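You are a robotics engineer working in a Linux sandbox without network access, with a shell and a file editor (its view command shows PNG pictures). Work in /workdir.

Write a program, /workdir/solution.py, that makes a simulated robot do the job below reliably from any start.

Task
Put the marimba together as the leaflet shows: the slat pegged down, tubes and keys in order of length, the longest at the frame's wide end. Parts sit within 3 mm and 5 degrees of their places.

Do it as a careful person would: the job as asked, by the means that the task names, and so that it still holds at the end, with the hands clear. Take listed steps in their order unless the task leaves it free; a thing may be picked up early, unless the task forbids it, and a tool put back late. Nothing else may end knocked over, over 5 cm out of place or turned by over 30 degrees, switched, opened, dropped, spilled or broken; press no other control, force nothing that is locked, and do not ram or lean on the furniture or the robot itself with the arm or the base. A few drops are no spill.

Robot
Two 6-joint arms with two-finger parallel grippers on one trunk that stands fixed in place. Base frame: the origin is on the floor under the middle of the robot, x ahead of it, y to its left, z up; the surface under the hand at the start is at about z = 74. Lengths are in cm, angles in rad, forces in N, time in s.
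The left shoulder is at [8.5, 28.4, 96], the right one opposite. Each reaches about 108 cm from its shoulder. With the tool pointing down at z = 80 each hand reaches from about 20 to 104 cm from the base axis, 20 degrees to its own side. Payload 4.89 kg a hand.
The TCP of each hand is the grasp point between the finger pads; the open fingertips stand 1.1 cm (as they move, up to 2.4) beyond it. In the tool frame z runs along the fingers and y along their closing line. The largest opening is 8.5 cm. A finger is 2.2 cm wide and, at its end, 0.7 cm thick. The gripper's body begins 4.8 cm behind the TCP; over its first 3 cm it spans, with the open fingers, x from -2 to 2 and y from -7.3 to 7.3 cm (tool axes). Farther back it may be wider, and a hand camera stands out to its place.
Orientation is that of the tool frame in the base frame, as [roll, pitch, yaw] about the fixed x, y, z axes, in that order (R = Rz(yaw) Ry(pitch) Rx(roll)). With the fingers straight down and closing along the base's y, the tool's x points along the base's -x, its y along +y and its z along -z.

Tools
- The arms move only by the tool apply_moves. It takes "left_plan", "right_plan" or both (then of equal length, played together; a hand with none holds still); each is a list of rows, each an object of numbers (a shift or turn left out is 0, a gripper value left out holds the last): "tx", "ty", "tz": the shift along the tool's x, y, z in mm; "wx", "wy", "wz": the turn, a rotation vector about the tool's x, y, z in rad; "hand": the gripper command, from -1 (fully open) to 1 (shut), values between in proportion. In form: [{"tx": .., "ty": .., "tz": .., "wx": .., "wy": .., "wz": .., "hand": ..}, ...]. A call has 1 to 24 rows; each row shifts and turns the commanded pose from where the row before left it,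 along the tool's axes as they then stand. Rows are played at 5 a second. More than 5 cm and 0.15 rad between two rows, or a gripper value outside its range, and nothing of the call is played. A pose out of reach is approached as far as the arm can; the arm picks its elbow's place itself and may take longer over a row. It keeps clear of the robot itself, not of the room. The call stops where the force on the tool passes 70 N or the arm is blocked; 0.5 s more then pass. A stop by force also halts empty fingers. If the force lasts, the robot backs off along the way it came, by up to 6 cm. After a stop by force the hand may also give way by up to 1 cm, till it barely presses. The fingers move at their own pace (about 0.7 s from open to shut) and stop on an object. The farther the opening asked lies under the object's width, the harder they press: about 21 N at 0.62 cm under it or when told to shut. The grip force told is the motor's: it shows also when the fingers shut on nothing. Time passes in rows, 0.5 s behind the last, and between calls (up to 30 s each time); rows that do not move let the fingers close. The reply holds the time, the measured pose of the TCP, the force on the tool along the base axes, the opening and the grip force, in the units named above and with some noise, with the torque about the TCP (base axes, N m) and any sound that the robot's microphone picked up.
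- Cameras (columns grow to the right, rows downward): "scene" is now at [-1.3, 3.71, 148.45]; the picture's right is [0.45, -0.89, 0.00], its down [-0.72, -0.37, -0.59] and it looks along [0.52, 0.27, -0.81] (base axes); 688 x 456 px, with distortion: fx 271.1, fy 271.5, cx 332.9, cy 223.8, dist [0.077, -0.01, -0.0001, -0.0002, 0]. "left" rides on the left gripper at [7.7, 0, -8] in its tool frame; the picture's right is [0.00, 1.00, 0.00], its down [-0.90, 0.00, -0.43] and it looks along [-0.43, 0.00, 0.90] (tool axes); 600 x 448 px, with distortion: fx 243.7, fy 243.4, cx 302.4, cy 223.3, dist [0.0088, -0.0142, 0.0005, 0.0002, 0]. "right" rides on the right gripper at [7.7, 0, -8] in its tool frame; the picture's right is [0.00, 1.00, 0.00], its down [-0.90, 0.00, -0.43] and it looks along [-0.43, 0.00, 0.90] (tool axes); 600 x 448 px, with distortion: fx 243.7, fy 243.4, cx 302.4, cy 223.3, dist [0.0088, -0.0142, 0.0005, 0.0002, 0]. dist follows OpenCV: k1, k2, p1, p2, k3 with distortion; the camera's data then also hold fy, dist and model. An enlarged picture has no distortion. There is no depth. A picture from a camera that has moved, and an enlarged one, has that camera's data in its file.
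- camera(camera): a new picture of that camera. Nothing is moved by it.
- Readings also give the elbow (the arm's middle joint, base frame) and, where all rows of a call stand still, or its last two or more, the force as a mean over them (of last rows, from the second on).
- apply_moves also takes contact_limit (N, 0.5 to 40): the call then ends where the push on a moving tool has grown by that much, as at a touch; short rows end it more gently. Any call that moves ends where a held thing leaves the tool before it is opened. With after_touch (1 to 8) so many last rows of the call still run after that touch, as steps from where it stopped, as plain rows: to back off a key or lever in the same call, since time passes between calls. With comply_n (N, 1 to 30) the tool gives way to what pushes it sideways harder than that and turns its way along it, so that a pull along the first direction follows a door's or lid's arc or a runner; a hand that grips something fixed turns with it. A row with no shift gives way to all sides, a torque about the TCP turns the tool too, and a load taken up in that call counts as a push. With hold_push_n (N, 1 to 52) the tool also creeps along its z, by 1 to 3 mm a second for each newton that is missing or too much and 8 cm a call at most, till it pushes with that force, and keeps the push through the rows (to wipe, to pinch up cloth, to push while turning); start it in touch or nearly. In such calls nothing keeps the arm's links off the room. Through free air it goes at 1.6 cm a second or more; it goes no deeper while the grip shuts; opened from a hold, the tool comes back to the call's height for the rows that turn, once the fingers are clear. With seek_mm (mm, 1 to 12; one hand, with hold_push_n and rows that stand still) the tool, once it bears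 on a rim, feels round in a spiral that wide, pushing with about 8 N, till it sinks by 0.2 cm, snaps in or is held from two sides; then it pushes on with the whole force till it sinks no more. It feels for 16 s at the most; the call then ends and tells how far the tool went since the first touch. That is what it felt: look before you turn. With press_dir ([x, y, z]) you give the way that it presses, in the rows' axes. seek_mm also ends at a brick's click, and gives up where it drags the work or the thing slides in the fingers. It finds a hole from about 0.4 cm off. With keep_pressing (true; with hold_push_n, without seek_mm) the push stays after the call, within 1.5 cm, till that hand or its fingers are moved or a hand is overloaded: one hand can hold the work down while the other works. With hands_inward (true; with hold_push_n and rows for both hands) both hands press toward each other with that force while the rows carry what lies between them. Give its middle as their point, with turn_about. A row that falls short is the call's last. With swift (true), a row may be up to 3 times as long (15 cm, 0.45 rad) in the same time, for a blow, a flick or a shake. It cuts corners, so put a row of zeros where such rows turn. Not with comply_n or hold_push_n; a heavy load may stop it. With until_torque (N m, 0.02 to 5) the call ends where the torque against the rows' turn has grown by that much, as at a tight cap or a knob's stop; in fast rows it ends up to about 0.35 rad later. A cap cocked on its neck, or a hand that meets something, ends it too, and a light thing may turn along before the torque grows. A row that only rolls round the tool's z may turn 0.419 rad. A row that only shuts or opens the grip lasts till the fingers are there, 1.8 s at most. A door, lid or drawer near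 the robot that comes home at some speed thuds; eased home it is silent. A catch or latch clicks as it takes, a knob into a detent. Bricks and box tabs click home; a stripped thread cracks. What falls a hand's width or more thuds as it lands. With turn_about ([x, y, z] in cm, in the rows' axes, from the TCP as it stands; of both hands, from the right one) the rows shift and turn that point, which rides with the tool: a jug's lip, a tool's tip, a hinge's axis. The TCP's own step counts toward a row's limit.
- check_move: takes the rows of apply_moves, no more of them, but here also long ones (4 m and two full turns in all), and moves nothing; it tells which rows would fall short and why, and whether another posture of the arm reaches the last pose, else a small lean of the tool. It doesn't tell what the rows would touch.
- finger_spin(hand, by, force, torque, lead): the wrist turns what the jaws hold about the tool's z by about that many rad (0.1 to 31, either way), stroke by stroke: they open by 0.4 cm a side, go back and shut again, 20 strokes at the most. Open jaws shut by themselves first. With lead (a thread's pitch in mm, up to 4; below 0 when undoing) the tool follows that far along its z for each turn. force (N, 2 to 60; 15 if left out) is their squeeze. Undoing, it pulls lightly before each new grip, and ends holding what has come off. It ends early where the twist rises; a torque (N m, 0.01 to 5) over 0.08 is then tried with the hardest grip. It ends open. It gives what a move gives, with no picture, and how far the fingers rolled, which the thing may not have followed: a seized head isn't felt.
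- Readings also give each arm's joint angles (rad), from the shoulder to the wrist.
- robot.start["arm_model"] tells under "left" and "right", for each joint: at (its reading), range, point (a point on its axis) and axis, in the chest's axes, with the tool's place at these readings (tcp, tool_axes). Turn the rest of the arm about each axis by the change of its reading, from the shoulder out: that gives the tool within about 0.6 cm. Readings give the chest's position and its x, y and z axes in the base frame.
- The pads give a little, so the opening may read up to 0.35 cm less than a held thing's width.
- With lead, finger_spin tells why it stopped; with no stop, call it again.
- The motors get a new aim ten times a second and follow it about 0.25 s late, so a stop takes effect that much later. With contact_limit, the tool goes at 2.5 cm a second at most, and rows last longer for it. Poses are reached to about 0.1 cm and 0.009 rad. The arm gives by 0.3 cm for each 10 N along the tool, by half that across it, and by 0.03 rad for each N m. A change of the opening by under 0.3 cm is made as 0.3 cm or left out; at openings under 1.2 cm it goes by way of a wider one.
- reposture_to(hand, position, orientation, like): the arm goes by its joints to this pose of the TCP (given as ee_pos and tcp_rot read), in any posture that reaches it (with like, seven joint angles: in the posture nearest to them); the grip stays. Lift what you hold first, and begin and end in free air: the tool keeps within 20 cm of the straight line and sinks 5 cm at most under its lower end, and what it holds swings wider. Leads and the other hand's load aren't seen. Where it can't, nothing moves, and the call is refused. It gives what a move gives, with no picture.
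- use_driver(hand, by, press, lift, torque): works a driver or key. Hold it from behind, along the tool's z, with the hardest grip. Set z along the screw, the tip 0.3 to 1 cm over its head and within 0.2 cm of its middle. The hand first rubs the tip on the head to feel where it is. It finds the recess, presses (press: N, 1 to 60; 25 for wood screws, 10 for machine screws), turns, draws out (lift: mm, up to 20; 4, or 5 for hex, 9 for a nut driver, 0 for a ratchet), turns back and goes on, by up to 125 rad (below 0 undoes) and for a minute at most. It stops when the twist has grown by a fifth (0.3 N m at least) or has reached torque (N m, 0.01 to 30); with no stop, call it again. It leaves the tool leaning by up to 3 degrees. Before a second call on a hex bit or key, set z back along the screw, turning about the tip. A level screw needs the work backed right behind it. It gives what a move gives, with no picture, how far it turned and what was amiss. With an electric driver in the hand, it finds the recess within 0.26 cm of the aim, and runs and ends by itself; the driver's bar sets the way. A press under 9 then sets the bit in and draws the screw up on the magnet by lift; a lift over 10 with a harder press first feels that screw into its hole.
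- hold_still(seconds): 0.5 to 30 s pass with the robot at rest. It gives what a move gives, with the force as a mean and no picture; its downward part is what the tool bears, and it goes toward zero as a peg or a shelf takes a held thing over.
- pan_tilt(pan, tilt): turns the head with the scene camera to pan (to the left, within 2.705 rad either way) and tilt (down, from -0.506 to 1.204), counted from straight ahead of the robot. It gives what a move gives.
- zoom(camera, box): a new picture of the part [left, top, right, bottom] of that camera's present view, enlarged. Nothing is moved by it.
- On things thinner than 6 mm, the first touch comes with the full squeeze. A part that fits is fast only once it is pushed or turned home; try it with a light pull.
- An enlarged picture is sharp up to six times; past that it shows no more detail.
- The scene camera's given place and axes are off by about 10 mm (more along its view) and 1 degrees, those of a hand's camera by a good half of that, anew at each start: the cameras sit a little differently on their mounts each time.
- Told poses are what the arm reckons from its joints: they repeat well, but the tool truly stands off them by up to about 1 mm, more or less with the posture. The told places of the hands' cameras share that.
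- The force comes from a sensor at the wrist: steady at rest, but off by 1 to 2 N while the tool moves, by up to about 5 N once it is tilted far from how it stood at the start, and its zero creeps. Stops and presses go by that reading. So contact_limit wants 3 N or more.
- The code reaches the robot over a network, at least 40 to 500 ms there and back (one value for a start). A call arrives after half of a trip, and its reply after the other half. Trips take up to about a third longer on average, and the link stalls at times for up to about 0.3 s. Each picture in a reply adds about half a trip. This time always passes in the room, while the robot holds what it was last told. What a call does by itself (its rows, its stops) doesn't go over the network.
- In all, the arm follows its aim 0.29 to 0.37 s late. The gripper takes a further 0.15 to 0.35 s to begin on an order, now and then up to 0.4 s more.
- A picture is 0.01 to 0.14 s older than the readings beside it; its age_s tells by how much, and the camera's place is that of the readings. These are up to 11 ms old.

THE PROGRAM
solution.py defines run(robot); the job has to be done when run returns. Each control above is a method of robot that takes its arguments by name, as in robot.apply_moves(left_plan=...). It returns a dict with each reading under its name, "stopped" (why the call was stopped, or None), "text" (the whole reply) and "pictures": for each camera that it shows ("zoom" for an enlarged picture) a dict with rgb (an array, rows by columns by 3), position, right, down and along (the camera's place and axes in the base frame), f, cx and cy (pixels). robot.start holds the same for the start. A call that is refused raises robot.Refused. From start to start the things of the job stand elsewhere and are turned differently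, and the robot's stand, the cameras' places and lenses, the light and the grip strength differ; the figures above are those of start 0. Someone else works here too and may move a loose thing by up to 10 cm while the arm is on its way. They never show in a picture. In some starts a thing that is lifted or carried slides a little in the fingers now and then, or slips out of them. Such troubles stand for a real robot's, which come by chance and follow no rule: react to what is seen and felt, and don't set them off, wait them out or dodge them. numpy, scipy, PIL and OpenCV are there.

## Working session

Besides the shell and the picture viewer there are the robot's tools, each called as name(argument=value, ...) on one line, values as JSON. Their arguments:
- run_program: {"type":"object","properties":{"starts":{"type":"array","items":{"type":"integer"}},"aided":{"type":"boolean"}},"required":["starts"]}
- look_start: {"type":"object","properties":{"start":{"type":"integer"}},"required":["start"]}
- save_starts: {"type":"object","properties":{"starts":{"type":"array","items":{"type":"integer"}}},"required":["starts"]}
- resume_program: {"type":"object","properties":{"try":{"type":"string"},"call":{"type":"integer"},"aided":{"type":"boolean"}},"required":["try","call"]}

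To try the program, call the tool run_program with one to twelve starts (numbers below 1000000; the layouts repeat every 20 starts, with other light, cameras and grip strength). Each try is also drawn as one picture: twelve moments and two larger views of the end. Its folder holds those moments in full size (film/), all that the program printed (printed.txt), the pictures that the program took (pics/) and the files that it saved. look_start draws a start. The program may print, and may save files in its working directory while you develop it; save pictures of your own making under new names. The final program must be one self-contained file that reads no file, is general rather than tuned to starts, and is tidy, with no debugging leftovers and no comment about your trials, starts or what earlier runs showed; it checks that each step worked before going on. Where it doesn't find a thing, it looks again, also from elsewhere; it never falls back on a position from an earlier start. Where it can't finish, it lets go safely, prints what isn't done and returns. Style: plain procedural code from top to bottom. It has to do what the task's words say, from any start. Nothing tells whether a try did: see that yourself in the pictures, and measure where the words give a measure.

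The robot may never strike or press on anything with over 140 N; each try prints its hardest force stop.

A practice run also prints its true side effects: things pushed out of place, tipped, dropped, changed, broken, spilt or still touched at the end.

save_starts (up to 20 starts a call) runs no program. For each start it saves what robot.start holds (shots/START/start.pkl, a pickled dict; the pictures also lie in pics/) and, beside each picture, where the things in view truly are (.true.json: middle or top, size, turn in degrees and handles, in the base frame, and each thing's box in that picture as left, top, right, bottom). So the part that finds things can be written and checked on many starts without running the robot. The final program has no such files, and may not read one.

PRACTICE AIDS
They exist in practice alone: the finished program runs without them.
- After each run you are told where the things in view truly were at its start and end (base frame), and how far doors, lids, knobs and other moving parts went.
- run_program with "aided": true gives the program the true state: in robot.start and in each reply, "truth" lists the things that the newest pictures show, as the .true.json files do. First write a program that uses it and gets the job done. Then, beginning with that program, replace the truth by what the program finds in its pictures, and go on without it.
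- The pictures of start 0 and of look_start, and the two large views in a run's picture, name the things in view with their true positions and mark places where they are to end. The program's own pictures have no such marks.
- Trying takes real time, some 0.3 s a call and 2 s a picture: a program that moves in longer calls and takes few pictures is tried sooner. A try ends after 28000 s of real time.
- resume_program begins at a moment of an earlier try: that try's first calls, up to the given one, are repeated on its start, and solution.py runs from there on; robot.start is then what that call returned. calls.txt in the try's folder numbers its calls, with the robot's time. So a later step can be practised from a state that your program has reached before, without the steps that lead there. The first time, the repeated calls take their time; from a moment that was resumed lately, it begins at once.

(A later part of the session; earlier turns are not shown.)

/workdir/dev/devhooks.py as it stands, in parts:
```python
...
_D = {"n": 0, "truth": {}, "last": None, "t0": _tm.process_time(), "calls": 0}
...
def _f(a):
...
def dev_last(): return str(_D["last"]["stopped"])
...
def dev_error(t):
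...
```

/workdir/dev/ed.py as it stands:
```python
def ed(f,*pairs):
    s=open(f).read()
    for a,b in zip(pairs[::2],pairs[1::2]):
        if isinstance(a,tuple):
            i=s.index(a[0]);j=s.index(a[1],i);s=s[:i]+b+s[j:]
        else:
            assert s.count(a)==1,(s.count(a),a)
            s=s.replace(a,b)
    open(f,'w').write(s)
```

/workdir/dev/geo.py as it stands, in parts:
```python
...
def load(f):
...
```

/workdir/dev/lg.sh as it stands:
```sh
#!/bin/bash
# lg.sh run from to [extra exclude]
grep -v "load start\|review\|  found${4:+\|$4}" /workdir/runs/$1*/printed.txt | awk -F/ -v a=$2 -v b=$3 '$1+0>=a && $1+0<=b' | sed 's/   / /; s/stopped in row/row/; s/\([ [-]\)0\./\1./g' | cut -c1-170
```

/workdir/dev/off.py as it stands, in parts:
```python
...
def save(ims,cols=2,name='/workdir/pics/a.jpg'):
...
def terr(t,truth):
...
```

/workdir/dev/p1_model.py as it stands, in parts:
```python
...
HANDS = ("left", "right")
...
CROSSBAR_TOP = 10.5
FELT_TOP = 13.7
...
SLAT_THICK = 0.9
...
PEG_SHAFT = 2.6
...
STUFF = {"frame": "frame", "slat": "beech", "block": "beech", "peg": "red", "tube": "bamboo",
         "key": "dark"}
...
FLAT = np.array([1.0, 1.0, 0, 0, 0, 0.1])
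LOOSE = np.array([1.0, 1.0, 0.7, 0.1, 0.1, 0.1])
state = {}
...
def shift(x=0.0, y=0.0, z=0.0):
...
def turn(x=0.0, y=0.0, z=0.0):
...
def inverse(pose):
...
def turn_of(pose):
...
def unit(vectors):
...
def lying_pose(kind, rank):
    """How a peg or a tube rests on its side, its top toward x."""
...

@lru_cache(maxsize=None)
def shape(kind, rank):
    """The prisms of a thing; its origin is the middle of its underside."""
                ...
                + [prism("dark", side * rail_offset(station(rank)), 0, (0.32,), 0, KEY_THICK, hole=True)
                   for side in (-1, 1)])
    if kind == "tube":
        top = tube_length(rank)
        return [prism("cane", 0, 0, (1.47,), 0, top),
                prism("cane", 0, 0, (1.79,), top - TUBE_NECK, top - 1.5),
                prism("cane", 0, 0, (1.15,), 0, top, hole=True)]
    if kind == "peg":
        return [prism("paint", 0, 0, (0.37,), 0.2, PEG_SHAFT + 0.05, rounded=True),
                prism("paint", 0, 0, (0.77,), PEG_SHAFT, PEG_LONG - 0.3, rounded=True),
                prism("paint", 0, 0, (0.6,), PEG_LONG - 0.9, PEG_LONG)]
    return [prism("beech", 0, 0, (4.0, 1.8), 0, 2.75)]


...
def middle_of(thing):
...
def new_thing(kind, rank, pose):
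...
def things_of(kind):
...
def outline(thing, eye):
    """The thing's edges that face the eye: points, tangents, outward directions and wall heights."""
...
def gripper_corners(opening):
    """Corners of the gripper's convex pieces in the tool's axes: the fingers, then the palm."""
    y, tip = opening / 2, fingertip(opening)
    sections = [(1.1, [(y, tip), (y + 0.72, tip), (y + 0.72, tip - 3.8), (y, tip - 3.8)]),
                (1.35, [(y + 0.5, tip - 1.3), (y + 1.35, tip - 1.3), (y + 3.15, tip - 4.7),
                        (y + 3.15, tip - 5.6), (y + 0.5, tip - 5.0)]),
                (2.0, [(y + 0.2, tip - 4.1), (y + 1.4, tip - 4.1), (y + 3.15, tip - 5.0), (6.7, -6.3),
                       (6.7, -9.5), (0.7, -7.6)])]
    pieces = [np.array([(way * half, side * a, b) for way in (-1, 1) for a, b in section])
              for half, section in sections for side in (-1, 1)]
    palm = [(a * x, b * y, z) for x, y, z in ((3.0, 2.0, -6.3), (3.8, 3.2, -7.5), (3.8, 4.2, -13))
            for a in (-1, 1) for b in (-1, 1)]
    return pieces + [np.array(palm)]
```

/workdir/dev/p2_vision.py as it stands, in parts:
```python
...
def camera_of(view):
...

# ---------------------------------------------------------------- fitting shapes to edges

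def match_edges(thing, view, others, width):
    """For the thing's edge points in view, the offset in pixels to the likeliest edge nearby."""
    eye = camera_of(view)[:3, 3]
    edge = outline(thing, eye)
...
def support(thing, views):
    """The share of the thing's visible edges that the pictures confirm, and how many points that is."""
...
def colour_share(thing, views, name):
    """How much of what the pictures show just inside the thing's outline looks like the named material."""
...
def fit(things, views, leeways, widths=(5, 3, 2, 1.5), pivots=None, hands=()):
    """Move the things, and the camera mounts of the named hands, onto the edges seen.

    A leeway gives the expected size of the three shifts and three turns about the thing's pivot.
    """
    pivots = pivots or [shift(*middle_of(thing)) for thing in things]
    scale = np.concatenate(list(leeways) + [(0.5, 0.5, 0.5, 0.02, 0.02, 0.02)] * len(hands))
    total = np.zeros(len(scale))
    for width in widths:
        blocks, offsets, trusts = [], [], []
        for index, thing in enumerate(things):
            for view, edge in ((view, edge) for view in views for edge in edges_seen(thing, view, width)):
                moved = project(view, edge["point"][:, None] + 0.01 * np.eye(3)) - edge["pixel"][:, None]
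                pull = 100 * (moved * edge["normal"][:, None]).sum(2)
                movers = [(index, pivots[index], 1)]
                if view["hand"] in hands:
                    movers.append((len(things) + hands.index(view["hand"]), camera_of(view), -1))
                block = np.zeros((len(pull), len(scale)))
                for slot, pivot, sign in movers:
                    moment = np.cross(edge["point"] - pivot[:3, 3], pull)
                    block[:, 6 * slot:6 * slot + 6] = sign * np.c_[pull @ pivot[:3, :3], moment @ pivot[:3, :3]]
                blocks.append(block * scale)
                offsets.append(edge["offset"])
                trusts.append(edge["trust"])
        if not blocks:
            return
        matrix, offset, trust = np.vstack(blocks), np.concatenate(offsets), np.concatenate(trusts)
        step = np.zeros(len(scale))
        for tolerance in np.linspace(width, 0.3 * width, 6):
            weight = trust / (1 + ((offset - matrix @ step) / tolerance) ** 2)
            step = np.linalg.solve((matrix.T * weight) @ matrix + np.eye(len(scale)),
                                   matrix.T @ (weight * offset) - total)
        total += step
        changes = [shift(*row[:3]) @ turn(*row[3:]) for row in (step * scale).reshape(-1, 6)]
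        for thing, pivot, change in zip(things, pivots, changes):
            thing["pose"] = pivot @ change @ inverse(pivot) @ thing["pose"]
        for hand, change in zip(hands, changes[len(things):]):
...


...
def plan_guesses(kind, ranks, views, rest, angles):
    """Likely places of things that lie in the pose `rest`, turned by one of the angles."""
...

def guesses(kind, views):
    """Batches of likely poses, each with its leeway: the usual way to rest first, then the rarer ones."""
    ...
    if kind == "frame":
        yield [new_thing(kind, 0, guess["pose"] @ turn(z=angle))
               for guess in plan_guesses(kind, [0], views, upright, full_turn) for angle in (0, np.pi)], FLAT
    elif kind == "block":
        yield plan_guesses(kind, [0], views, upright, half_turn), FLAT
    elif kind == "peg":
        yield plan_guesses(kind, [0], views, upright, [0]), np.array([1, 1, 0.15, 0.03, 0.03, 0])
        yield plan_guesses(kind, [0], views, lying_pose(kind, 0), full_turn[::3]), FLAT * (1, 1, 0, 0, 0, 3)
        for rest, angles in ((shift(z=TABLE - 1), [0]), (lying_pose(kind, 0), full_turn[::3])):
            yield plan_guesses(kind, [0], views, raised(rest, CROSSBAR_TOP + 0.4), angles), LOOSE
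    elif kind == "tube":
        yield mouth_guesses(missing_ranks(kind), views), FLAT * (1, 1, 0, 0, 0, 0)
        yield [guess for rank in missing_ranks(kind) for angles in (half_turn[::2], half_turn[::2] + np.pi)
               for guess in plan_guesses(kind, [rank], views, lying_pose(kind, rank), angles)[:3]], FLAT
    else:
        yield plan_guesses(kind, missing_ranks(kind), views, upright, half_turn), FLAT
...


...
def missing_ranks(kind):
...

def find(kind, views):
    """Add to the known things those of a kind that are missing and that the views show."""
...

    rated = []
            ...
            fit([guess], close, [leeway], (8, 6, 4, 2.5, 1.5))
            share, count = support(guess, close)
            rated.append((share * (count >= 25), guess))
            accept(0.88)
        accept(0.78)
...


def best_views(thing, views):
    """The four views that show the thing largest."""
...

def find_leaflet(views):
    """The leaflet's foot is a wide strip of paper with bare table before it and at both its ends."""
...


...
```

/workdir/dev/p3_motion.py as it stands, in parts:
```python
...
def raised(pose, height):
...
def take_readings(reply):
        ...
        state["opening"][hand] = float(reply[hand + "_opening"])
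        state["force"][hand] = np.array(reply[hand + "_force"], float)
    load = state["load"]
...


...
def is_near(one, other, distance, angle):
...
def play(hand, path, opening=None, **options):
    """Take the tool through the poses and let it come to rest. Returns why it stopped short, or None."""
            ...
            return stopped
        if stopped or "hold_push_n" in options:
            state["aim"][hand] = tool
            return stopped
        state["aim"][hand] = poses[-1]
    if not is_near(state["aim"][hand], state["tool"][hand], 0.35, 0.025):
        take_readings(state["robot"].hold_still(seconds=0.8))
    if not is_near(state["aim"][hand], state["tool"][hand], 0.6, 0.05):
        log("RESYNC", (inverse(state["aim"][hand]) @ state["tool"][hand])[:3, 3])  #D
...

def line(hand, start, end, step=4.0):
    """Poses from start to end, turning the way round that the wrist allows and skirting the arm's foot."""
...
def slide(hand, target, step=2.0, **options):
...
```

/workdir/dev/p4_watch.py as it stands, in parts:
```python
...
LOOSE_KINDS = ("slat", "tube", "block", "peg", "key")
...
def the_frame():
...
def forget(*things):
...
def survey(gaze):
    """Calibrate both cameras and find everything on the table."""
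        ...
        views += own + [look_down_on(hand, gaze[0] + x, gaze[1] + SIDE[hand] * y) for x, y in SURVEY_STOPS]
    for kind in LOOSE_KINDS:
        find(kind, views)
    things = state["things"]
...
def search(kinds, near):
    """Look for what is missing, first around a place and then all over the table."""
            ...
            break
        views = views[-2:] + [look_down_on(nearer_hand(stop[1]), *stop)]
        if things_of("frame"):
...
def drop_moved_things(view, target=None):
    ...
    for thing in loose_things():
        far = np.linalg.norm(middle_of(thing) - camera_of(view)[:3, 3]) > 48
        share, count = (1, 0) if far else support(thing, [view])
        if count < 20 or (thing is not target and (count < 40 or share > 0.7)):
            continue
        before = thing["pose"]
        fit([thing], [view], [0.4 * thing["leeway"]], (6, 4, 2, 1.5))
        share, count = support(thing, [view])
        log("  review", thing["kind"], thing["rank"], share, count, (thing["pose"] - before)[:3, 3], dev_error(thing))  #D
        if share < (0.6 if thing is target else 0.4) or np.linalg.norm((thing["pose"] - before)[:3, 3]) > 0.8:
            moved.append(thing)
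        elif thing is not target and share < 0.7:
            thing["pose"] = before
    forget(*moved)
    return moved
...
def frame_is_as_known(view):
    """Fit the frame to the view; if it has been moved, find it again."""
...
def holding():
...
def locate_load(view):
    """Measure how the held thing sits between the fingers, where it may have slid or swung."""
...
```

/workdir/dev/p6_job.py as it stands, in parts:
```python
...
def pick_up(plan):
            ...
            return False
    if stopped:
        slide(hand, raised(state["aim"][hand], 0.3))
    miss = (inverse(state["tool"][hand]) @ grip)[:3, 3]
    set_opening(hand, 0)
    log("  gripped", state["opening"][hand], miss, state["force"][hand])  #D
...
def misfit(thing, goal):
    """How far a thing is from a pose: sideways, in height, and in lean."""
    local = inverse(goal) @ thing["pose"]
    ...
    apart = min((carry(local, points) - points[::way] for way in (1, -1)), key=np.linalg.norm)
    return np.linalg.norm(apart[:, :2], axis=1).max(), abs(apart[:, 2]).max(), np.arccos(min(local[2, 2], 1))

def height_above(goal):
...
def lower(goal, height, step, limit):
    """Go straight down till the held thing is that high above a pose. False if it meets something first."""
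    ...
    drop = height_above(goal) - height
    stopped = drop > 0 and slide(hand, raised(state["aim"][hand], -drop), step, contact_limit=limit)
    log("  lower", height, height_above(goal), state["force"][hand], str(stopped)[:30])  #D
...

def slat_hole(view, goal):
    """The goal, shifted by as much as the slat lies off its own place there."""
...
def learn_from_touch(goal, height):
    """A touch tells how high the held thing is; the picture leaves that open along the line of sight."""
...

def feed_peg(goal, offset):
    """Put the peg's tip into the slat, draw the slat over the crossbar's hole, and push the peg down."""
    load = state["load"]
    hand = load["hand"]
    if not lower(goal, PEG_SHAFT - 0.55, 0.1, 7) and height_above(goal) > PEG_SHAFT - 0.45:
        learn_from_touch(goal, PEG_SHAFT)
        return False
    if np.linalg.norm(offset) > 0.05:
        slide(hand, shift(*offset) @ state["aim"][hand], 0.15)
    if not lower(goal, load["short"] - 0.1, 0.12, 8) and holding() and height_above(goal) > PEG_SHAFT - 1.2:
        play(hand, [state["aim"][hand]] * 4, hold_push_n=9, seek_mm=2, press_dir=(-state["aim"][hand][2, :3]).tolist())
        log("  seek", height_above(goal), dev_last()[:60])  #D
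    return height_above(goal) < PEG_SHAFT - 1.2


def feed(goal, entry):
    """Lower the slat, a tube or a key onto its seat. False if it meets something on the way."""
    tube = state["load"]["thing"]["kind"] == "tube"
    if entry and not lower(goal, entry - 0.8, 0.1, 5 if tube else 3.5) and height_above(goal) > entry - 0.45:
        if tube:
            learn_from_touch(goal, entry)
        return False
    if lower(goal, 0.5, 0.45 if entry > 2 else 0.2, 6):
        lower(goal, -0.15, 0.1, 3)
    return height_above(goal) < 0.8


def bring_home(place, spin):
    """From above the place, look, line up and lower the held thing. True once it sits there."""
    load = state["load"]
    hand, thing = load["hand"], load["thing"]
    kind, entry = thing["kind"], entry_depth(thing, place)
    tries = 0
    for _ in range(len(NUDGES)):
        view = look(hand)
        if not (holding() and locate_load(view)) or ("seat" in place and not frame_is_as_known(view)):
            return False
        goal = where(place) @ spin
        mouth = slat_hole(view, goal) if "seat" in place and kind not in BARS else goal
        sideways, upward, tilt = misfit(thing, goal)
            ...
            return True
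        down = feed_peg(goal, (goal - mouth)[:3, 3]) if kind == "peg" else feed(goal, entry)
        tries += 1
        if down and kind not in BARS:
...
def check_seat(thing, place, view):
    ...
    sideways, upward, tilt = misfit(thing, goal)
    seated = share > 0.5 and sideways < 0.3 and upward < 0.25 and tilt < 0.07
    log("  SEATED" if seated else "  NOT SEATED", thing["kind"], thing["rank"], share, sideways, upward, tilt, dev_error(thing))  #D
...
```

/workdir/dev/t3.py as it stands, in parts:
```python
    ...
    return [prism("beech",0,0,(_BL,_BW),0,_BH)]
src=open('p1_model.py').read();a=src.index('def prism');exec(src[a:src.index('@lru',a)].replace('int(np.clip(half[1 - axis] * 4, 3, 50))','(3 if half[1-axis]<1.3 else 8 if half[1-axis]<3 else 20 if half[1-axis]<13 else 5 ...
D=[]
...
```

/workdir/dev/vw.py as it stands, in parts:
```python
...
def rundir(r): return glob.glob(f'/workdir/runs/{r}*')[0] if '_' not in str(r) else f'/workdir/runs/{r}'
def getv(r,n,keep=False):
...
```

View /workdir/pics/a.jpg

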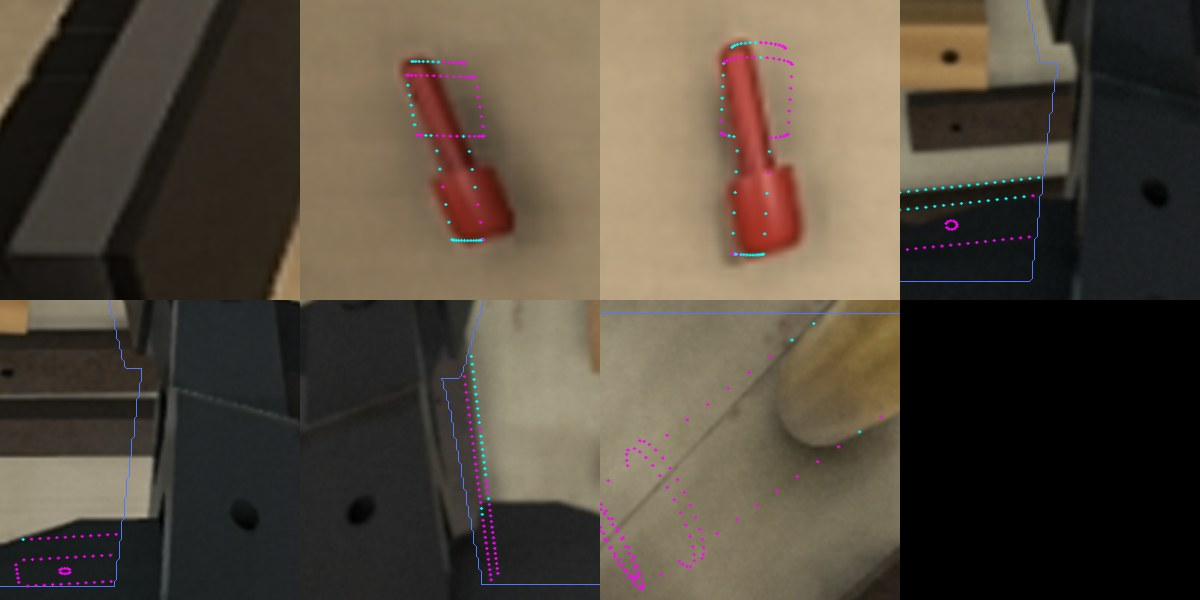

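```bash
cd /workdir/dev; for s in 1 6 17; do echo == $s; grep -a "  found tube" ../runs/015_start$s/printed.txt | head -9 | cut -c1-90; done; python3 vw.py 015_start1 r 5 7; cp ../pics/a.jpg ../pics/b.jpg;  python3 vw.py 015_start6 r 5 7; python3 -c "
from PIL import Image; import numpy as np
Image.fromarray(np.vstack([np.array(Image.open('/workdir/pics/'+n+'.jpg'))[:300] for n in 'ba'])).save('/workdir/pics/a.jpg')"
```

```text
== 1
31/14   found tube 2 0.81 [43.76 -4.92 78.90] 0.00 err[0.06 -0.02 0.00]
31/14   found tube 6 0.80 [35.58 -22.76 77.10] 0.00 
31/14   found tube 4 0.78 [38.22 -16.50 78.00] 0.00 err[0.02 0.00 0.00]
31/14   found tube 1 0.78 [32.39 67.76 79.35] 0.00 err[-0.11 -0.24 0.05]
31/14   found tube 0 0.75 [35.56 -5.34 79.80] 0.00 err[0.06 0.06 0.00]
31/14   found tube 5 0.62 [30.47 56.67 77.55] 0.00 err[-0.33 -0.23 0.05]
34/15   found tube 3 0.72 [43.12 -7.87 75.67] 1.53 err[7.02 -56.47 -2.73]
83/28   found tube 3 0.83 [36.09 48.59 78.45] 0.00 err[-0.01 -0.01 0.05]
202/48   found tube 1 0.87 [32.57 68.02 79.35] 0.00 err[0.07 0.02 -0.05]
== 6
30/14   found tube 2 0.77 [36.90 -17.83 78.90] 0.00 err[0.00 0.07 0.00]
30/14   found tube 4 0.76 [40.18 -38.41 78.00] 0.00 err[-0.02 -0.01 0.00]
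30/14   found tube 0 0.74 [31.09 -19.41 79.80] 0.00 err[-0.01 0.09 0.00]
30/14   found tube 6 0.69 [34.02 -29.04 77.10] 0.00 
33/15   found tube 3 0.80 [37.34 33.10 78.45] 0.00 err[-0.06 -0.00 0.05]
33/15   found tube 5 0.68 [36.57 35.55 75.68] 1.51 err[1.57 -10.95 -1.82]
36/16   found tube 1 0.69 [36.10 61.28 75.66] 1.54 err[-1.80 7.68 -3.64]
42/18   found tube 5 0.76 [35.00 46.60 77.55] 0.00 err[-0.00 0.10 0.05]
183/43   found tube 1 0.82 [37.91 53.66 79.35] 0.00 err[0.01 0.06 0.05]
== 17
31/14   found tube 4 0.84 [39.28 -25.11 78.00] 0.00 err[-0.12 0.09 0.00]
31/14   found tube 6 0.76 [44.95 -17.17 77.10] 0.00 
31/14   found tube 2 0.74 [49.69 -9.78 78.90] 0.00 err[-0.01 0.12 0.00]
31/14   found tube 1 0.73 [38.40 62.44 79.35] 0.00 err[-0.30 -0.06 0.05]
31/14   found tube 0 0.71 [38.00 -10.03 79.80] 0.00 err[-0.10 0.07 0.00]
31/14   found tube 3 0.63 [39.03 41.13 78.45] 0.00 err[-0.07 -0.07 0.05]
36/16   found tube 5 0.83 [40.60 52.74 77.55] 0.00 err[-0.10 0.24 0.05]
```

View /workdir/pics/a.jpg

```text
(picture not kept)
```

```bash
cd /workdir/dev; python3 - <<'EOF'
from ed import ed
ed('p1_model.py','((3.0, 2.0, -6.3), (3.8','((2.0, 2.0, -4.9), (3.0, 2.5, -5.9), (3.8')
ed('p2_vision.py','''            share, count = support(guess, close)
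            rated.append((share * (count >= 25), guess))
''','''            rated.append((evidence(guess, close), guess))
''','def find(kind, views):','''def evidence(guess, views):
    """The support of a guess, if it has the right colour and two calibrated views agree on it."""
    agreeing = [view for view in views for share, count in [support(guess, [view])] if share > 0.5 and count >= 20]
    needed = 2 if views[0]["hand"] in state["calibrated"] else 1
    if len(agreeing) < needed or colour_share(guess, agreeing, STUFF[guess["kind"]]) < 0.3:
        return 0
    return support(guess, views)[0]


def find(kind, views):''',
'''        yield [new_thing(kind, 0, guess["pose"] @ turn(z=angle))
               for guess in plan_guesses(kind, [0], views, upright, full_turn) for angle in (0, np.pi)], FLAT''',
'''        yield both_ways(plan_guesses(kind, [0], views, upright, full_turn)), FLAT''',
'''        yield plan_guesses(kind, [0], views, lying_pose(kind, 0), full_turn[::3]), FLAT * (1, 1, 0, 0, 0, 3)
''','''        yield both_ways(plan_guesses(kind, [0], views, lying_pose(kind, 0), full_turn[::3])), LYING
''','''            yield plan_guesses(kind, [0], views, raised(rest, CROSSBAR_TOP + 0.4), angles), LOOSE''',
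'''            yield both_ways(plan_guesses(kind, [0], views, raised(rest, CROSSBAR_TOP + 0.4), angles)), LOOSE''',
'''        yield [guess for rank in missing_ranks(kind) for angles in (half_turn[::2], half_turn[::2] + np.pi)
               for guess in plan_guesses(kind, [rank], views, lying_pose(kind, rank), angles)[:3]], FLAT
''','''        for height, leeway in ((0, LYING), (1, LOOSE), (FELT_TOP - 1, LOOSE)):
            yield both_ways([guess for rank in missing_ranks(kind) for guess in plan_guesses(
                kind, [rank], views, raised(lying_pose(kind, rank), height), full_turn[::2])[:4]]), leeway
''',
'def guesses(kind, views):','''def both_ways(batch):
    """Each guess as it is and turned end for end."""
    return [{**guess, "pose": shift(*middle_of(guess)) @ turn(z=angle) @ shift(*-middle_of(guess)) @ guess["pose"]}
            for guess in batch for angle in (0, np.pi)]


def guesses(kind, views):''')
ed('p1_model.py','LOOSE = ','LYING = np.array([1.0, 1.0, 0.05, 0.02, 0.02, 0.3])\nLOOSE = ')
ed('p4_watch.py',('    for kind in LOOSE_KINDS:\n        find','    find_leaflet(views)'),'''    for kinds in (("slat", "key", "block"), LOOSE_KINDS, LOOSE_KINDS):
        for kind in kinds:
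            find(kind, views)
        leeways = [0.3 * thing["leeway"] * (1, 1, 0, 0, 0, 1) for thing in state["things"]]
        fit(state["things"], views, leeways, (3, 2, 1.5), hands=HANDS)
        if not any(missing_ranks(kind) for kind in LOOSE_KINDS):
            break
''','views = views[-2:] + ','views = views[-3:] + ')
EOF
cat > t7.py <<'EOF'
# offline survey on saved runs
exec(open('/workdir/dev/vw.py').read())
for r in sys.argv[1:]:
    getv(r,14); vs=[getv(r,n,True) for n in range(1,15)]
    tr={}
    for n in range(1,15):
        for q in pickle.load(open(rundir(r)+f'/v{n:03d}.pkl','rb'))['truth']: tr[q['name'],tuple(q['centre'])]=q
    _D['truth']=list(tr.values()); L=[]
    log=lambda *a: L.append(a)
    it=iter(vs); calibrate=lambda h,g:[next(it) for _ in range(4)]; look_down_on=lambda *a:next(it); search=lambda *a:None
    m0={h:state['mount'][h].copy() for h in HANDS}; t=time.time()
    survey(None)
    E=[(t_['kind'][0]+str(t_['rank']),terr(t_,_D['truth'])) for t_ in state['things'] if t_['kind']!='leaflet']; E=[(np.hypot(*e[:2]).round(2),n) for n,e in E if e is not None]
    print(r,len(state['things']),'worst',max(E),f'{time.time()-t:.0f}s',*[(k,_f(min([a[3] for a in L if a[1]==k],default=0.)),_f(min(colour_share(x,best_views(x,vs),STUFF[k]) for x in things_of(k)))) for k in ('tube','peg','key','block')],*[np.r_[(inverse(m0[h])@state['mount'][h])[:3,3],100*turn_of(inverse(m0[h])@state['mount'][h])] for h in HANDS[:1]],flush=True)
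EOF
export OMP_NUM_THREADS=1; (python3 t7.py 015_start{1,6,17,11,3} > /tmp/o1 2>&1 &  python3 t7.py 015_start{0,4,13} 010_start{5,18} > /tmp/o2 2>&1; wait); cat /tmp/o1 /tmp/o2 | tr -d "'"
```

```text
015_start1 20 worst (np.float64(0.19), k1) 25s (tube, 0.82, 0.60) (peg, 0.92, 0.90) (key, 0.71, 0.95) (block, 0.80, 0.96) [ 0.12  0.08 -0.    0.11 -0.28  0.83]
015_start6 20 worst (np.float64(0.16), k1) 35s (tube, 0.75, 0.53) (peg, 0.98, 0.97) (key, 0.72, 0.91) (block, 0.73, 0.91) [ 0.32 -0.01 -0.    0.04 -1.02  1.81]
015_start17 20 worst (np.float64(0.25), k2) 30s (tube, 0.83, 0.60) (peg, 0.85, 0.87) (key, 0.74, 0.96) (block, 0.78, 0.90) [ 0.21 -0.01  0.   -0.03 -0.68  1.2 ]
015_start11 20 worst (np.float64(0.11), p0) 19s (tube, 0.83, 0.51) (peg, 0.94, 0.95) (key, 0.79, 0.85) (block, 0.97, 0.98) [ 0.04  0.05  0.02  0.06 -0.01  0.06]
015_start3 20 worst (np.float64(0.14), k1) 25s (tube, 0.76, 0.52) (peg, 0.97, 0.90) (key, 0.82, 0.83) (block, 0.87, 0.97) [ 0.   -0.01 -0.   -0.04 -0.02 -0.27]
015_start0 20 worst (np.float64(0.2), k0) 20s (tube, 0.80, 0.77) (peg, 0.97, 0.87) (key, 0.78, 0.90) (block, 0.78, 0.95) [-0.06  0.05  0.03  0.02  0.32 -0.73]
015_start4 20 worst (np.float64(0.15), k0) 25s (tube, 0.76, 0.54) (peg, 0.96, 0.85) (key, 0.85, 0.71) (block, 0.73, 0.94) [-0.01  0.01 -0.    0.03  0.18 -0.3 ]
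015_start13 20 worst (np.float64(0.12), t1) 30s (tube, 0.65, 0.48) (peg, 0.96, 0.93) (key, 0.80, 0.93) (block, 0.79, 0.98) [-0.09 -0.01  0.05 -0.12  0.2  -0.61]
010_start5 20 worst (np.float64(0.15), k5) 17s (tube, 0.88, 0.60) (peg, 0.97, 0.94) (key, 0.92, 0.81) (block, 0.80, 0.96) [ 0.02  0.05  0.    0.08 -0.1   0.09]
010_start18 20 worst (np.float64(0.12), p0) 33s (tube, 0.80, 0.60) (peg, 0.97, 0.93) (key, 0.67, 0.90) (block, 0.79, 0.97) [-0.28 -0.02 -0.01  0.07  1.04 -2.32]
```

```bash
cd /workdir/dev; ./lg.sh 015_start3 86 104 "hover\|  frame\|slat hole" | cut -c1-100; echo;  ./lg.sh 015_start17 98 170 "hover\|  frame\|slat hole\|lower 2.05 2.6" | cut -c1-130; python3 vw.py 015_start17 c 30 32 35
```

```text
88/27 load .93 err[.08 -.10 -.10]
88/27 misfit .08 3.28 .00 [.05 -.03 3.28]
92/27 lower 2.05 2.25 [.10 -.80 3.20] None
93/27 lower -.10 1.35 [.40 -.30 1.30] row 12 (right hand)
96/28 NOT SEATED peg 0 .75 .14 .60 .00 err[.23 -.11 .78]
101/28 pressed -.06
104/29 SEATED peg 0 .96 .14 .24 .00 err[.05 .06 -.05]
104/29 PLAN peg 0 right .65 3.10 [name kind rank seat] [30.38 -21.83 79.26 .79 .00] [-.00 .00 5.32]

105/30 gripped 1.56 [.02 .04 .01] [-1.40 .10 .00]
109/31 load .96 err[-.03 -.39 .17]
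109/31 misfit .12 8.70 .01 [.02 -.06 8.70]
115/32 load .93 err[-.04 -.42 .18]
115/32 misfit .03 3.31 .02 [-.03 .08 3.31]
121/33 load .97 err[-.06 -.36 .08]
121/33 misfit .08 3.45 .01 [-.00 -.01 3.45]
126/34 load .91 err[-.08 -.36 .18]
126/34 misfit .08 3.41 .00 [.02 .01 3.41]
131/35 load .91 err[.01 -.22 .13]
131/35 misfit .17 3.48 .01 [.14 .00 3.48]
138/36 load .91 err[-.06 -.25 .14]
138/36 misfit .11 3.40 .01 [-.09 -.04 3.40]
144/37 load .91 err[-.01 -.32 .13]
144/37 misfit .09 3.39 .01 [-.01 .13 3.39]
150/38 load .88 err[-.05 -.27 .15]
150/38 misfit .18 3.39 .01 [.02 -.13 3.39]
158/39 load .93 err[-.02 -.21 .15]
158/39 misfit .20 3.50 .01 [.22 .05 3.50]
161/39 lower 2.05 1.99 [-1.10 -.80 1.70] None
163/39 lower .53 .50 [-1.50 -.80 1.50] None
166/40 SEATED peg 0 .98 .05 .07 .00 err[-.07 .09 -.03]
169/41 SEATED peg 0 .99 .03 .01 .00 err[-.02 .12 .08]
169/41 SEATED peg 0 1.00 .05 .05 .00 err[-.07 .14 .14]
169/41 PLAN tube 0 left .29 4.50 [name kind rank seat] [38.06 -10.16 86.80 -.79 .00] [-.00 .00 12.80]
```

View /workdir/pics/a.jpg

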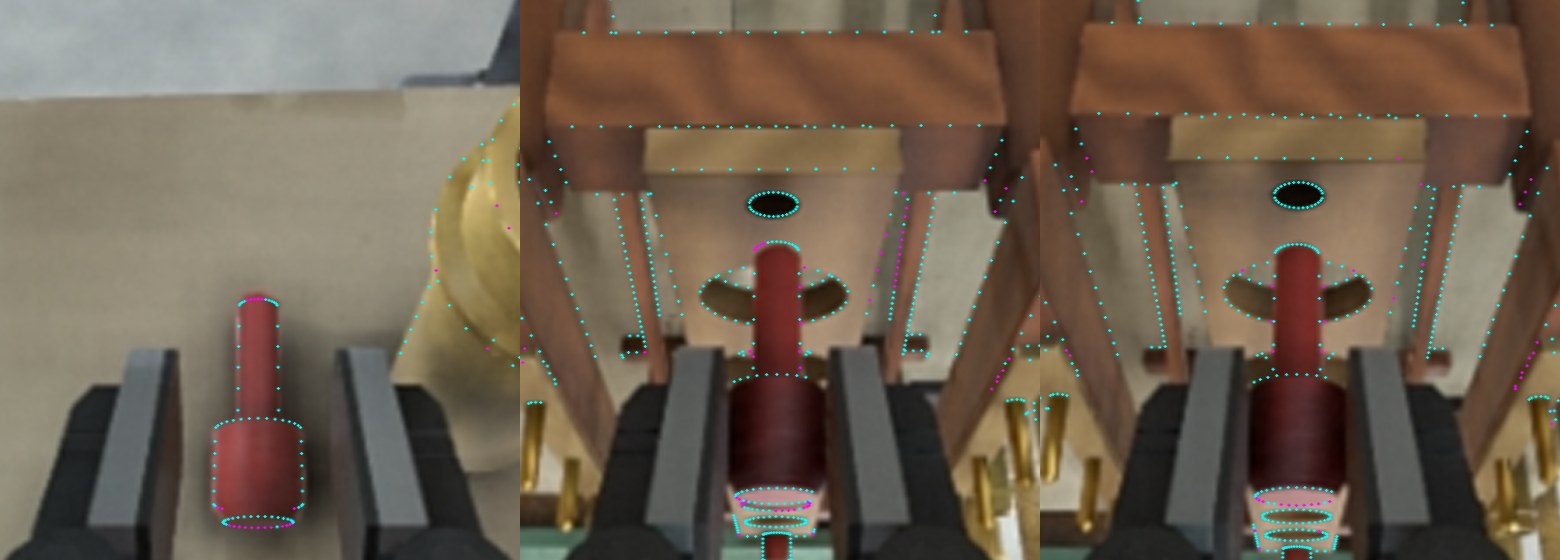

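```bash
cd /workdir/dev; python3 - <<'EOF'
from ed import ed
ed('p2_vision.py','''    A leeway gives the expected size of the three shifts and three turns about the thing's pivot.
''','''    A leeway gives the expected size of the three shifts and three turns about the thing's pivot.
    The last unknown is by how many pixels the lens's blur swells or shrinks every outline.
''','0.02, 0.02, 0.02)] * len(hands))','0.02, 0.02, 0.02)] * len(hands) + [[SWELL]])',
'''                for slot, pivot, sign in movers:''','''                block[:, -1] = ~edge["crease"] & ~edge["hole"]
                for slot, pivot, sign in movers:''','(step * scale).reshape','(step * scale)[:-1].reshape',
'# ---------------------------------------------------------------- fitting shapes to edges\n','# ---------------------------------------------------------------- fitting shapes to edges\n\nSWELL = 0.4\n\n')
EOF
cat > t9.py <<'EOF'
# in-hand fit errors (tool axes) at the first look after a pick
exec(open('/workdir/dev/vw.py').read())
import re
log=lambda *a:None
cases=[]
for d in sorted(glob.glob('/workdir/runs/015_*'))+['/workdir/runs/013_start2']:
    L=open(d+'/printed.txt').read().split('\n');kind=None
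    for l in L:
        if ' PLAN ' in l and 'NO PLAN' not in l: kind=l.split()[2]
        elif re.search(r'\d   load \d',l) and kind:
            if kind in sys.argv[1:]: cases.append((d.split('/')[-1],int(l.split()[0].split('/')[1]),kind))
            kind=None
src=open('/workdir/dev/p1_model.py').read(); src=src[src.index('@lru_cache(maxsize=None)\ndef shape'):src.index('@lru_cache(maxsize=None)\ndef skin')]
R={}
for r,n,kind in cases:
    v=getv(r,n); ld=state['load']; th=ld['thing']; h0=ld['hold'].copy(); v2=getv(r,n+1,True)
    SWELL=1e-6; frame_is_as_known(v); fe=terr(the_frame(),_D['truth'])
    if fe is None or terr(th,_D['truth']) is None: continue
    fe=fe+(0,0,.075)
    def err():
        th['pose']=v['tool']@ld['hold']; return (terr(th,_D['truth'])-fe-(0,0,.1*(kind=='peg')))@v['tool'][:3,:3]
    R.setdefault((kind,'prior'),[]).append(err())
    for name,sw,true in (('old',1e-6,0),('swell',.4,0),('true',1e-6,1),('true+swell',.4,1)):
        exec(src.replace('(0.37,), 0.2','(0.38,), 0.15').replace('(0.77,)','(0.795,)').replace('(1.47,)','(1.49,)') if true else src); SWELL=sw
        ld['hold']=h0.copy(); locate_load(v); locate_load(v2); R.setdefault((kind,name),[]).append(err())
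for k,e in R.items(): e=np.array(e); print(k,len(e),e.mean(0),e.std(0),abs(e).max(0))
EOF
export OMP_NUM_THREADS=1; (python3 t9.py peg key slat > /tmp/o1 2>&1 &  python3 t9.py tube > /tmp/o2 2>&1; wait); cat /tmp/o1 /tmp/o2
```

```text
('slat', 'prior') 9 [ 0.01 -0.03 -0.04] [0.04 0.05 0.12] [0.07 0.09 0.37]
('slat', 'old') 9 [0.01 0.01 0.  ] [0.05 0.04 0.03] [0.09 0.08 0.06]
('slat', 'swell') 9 [0.01 0.01 0.  ] [0.05 0.04 0.03] [0.09 0.08 0.07]
('slat', 'true') 9 [0.01 0.01 0.  ] [0.05 0.04 0.03] [0.09 0.08 0.06]
('slat', 'true+swell') 9 [0.01 0.01 0.  ] [0.05 0.04 0.03] [0.09 0.08 0.07]
('peg', 'prior') 17 [ 0.   -0.03  0.01] [0.1  0.07 0.11] [0.29 0.11 0.35]
('peg', 'old') 17 [ 0.01 -0.01  0.01] [0.09 0.05 0.09] [0.3  0.1  0.27]
('peg', 'swell') 17 [ 0.01 -0.01  0.  ] [0.09 0.05 0.09] [0.31 0.1  0.28]
('peg', 'true') 17 [-0.04 -0.01  0.04] [0.06 0.05 0.07] [0.13 0.1  0.21]
('peg', 'true+swell') 17 [-0.04 -0.01  0.04] [0.06 0.06 0.06] [0.13 0.1  0.15]
('key', 'prior') 36 [-0.02 -0.03 -0.01] [0.07 0.07 0.11] [0.15 0.15 0.41]
('key', 'old') 36 [-0.01  0.   -0.04] [0.05 0.05 0.04] [0.12 0.11 0.14]
('key', 'swell') 36 [-0.01  0.   -0.04] [0.05 0.05 0.04] [0.12 0.11 0.16]
('key', 'true') 36 [-0.01  0.   -0.04] [0.05 0.05 0.04] [0.12 0.11 0.14]
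('key', 'true+swell') 36 [-0.01  0.   -0.04] [0.05 0.05 0.04] [0.12 0.11 0.16]
('tube', 'prior') 46 [-0.02 -0.01 -0.  ] [0.06 0.07 0.07] [0.12 0.15 0.33]
('tube', 'old') 46 [-0.02  0.    0.  ] [0.06 0.05 0.05] [0.17 0.13 0.14]
('tube', 'swell') 46 [-0.02  0.    0.01] [0.06 0.05 0.04] [0.15 0.13 0.12]
('tube', 'true') 46 [-0.04 -0.    0.01] [0.06 0.05 0.04] [0.16 0.12 0.13]
('tube', 'true+swell') 46 [-0.05 -0.    0.03] [0.06 0.05 0.05] [0.21 0.12 0.21]
```

```bash
cd /workdir/dev; python3 - <<'EOF'
from ed import ed
ed('p2_vision.py','''    The last unknown is by how many pixels the lens's blur swells or shrinks every outline.
''','',' + [[SWELL]])',')','''                block[:, -1] = ~edge["crease"] & ~edge["hole"]
''','','(step * scale)[:-1].reshape','(step * scale).reshape','\nSWELL = 0.4\n\n','')
ed('p1_model.py','(0.37,), 0.2,','(0.375,), 0.18,','(0.77,)','(0.79,)')
ed('p3_motion.py','np.array(reply[hand + "_force"], float)','np.array(reply.get(hand + "_mean force", reply[hand + "_force"]), float)',
'''        if stopped or "hold_push_n" in options:
            state["aim"][hand] = tool
            return stopped
''','''        if stopped:
            state["aim"][hand] = tool
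            return stopped
''',('    if not is_near(state["aim"][hand], state["tool"][hand], 0.6','def line('),'''    aim, tool = state["aim"][hand], state["tool"][hand]
    if "hold_push_n" in options or not is_near(aim, tool, 0.5, 0.03):
        log("RESYNC" * ("hold_push_n" not in options), (inverse(aim) @ tool)[:3, 3], 100 * turn_of(inverse(aim) @ tool))  #D
        state["aim"][hand] = shift(*(tool - aim)[:3, 3]) @ aim if is_near(aim, tool, np.inf, 0.03) else tool
    return None


''')
ed('p4_watch.py',('        far = np.linalg.norm','    forget(*moved)'),'''        far = np.linalg.norm(middle_of(thing) - camera_of(view)[:3, 3]) > 48
        share, count = (1, 0) if far else support(thing, [view])
        if count < 20 or (thing is not target and (count < 40 or share > 0.7)):
            continue
        before, vacant = thing["pose"], colour_share(thing, [view], "table")
        fit([thing], [view], [0.4 * thing["leeway"]], (6, 4, 2, 1.5))
        share, way = support(thing, [view])[0], np.linalg.norm((thing["pose"] - before)[:3, 3])
        log("  review", thing["kind"], thing["rank"], share, count, vacant, (thing["pose"] - before)[:3, 3], dev_error(thing))  #D
        if (thing is target or vacant > 0.35) and (share < 0.55 or way > 0.8):
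            moved.append(thing)
        elif thing is not target and (share < 0.7 or way > 0.8):
            thing["pose"] = before
''')
ed('p6_job.py','def slat_hole(','''def ease_down(goal, height, step, limit, free_force):
    """Lower the held thing in its hole; where it catches, give way to the hole's sideways push."""
    hand = state["load"]["hand"]
    for _ in range(4):
        if lower(goal, height, step, limit) or height_above(goal) < height + 0.25:
            return True
        take_readings(state["robot"].hold_still(seconds=0.6))
        push = (state["force"][hand] - free_force)[:2]
        log("  ease", push)  #D
        if np.linalg.norm(push) < 0.3 or not holding():
            break
        slide(hand, shift(*0.09 * unit(push), 0.15) @ state["aim"][hand])
        step = 0.15
    return False


def slat_hole(''',
('def feed_peg(','def bring_home('),'''def feed_peg(goal, offset):
    """Put the peg's tip into the slat, draw the slat over the crossbar's hole, and push the peg down."""
    load = state["load"]
    hand = load["hand"]
    free_force = state["force"][hand]
    if not lower(goal, PEG_SHAFT - 0.6, 0.1, 7) and height_above(goal) > PEG_SHAFT - 0.4:
        learn_from_touch(goal, PEG_SHAFT)
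        if not ease_down(goal, PEG_SHAFT - 0.6, 0.1, 7, free_force):
            return False
    if np.linalg.norm(offset) > 0.05:
        slide(hand, shift(*offset) @ state["aim"][hand], 0.15)
    ease_down(goal, load["short"] - 0.1, 0.12, 8, free_force)
    if holding() and height_above(goal) > PEG_SHAFT - SLAT_THICK - 0.5:
        play(hand, [state["aim"][hand]] * 4, hold_push_n=9, seek_mm=2, press_dir=(-state["aim"][hand][2, :3]).tolist())
        log("  seek", height_above(goal), dev_last()[:60])  #D
    return height_above(goal) < PEG_SHAFT - SLAT_THICK - 0.3


def feed_tube(goal, entry):
    """Lower a tube through the slat till its collar rests on it."""
    free_force = state["force"][state["load"]["hand"]]
    if not lower(goal, entry - 1.2, 0.12, 5) and height_above(goal) > entry - 0.25:
        learn_from_touch(goal, entry)
        return False
    if ease_down(goal, entry - 1.2, 0.12, 5, free_force) and ease_down(goal, 0.5, 0.45, 6, free_force):
        lower(goal, -0.15, 0.1, 3)
    return height_above(goal) < 0.8


def feed_bar(goal, entry):
    """Lower the slat onto the crossbars, or a key over its pins."""
    if entry and not lower(goal, entry - 0.8, 0.1, 3.5) and height_above(goal) > entry - 0.45:
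        return False
    if lower(goal, 0.5, 0.2, 6):
        lower(goal, -0.15, 0.1, 3)
    return height_above(goal) < 0.8


''','''        down = feed_peg(goal, (goal - mouth)[:3, 3]) if kind == "peg" else feed(goal, entry)
''','''        if kind == "peg":
            down = feed_peg(goal, (goal - mouth)[:3, 3])
        else:
            down = feed_tube(goal, entry) if kind == "tube" else feed_bar(goal, entry)
''','''    stopped = drop > 0 and slide''','''    stopped = drop > 0.05 and slide''',
'sideways, in height, and in lean','sideways, upward, and in lean','abs(apart[:, 2]).max(), np.arccos','apart[:, 2].max(), np.arccos',
'sideways < 0.3 and upward < 0.25 and tilt < 0.07','sideways < 0.3 and -0.6 < upward < (0.4 if thing["kind"] == "tube" else 0.25) and tilt < 0.07')
EOF
./build.sh dev
```

```text
1788 ../solution.py
```

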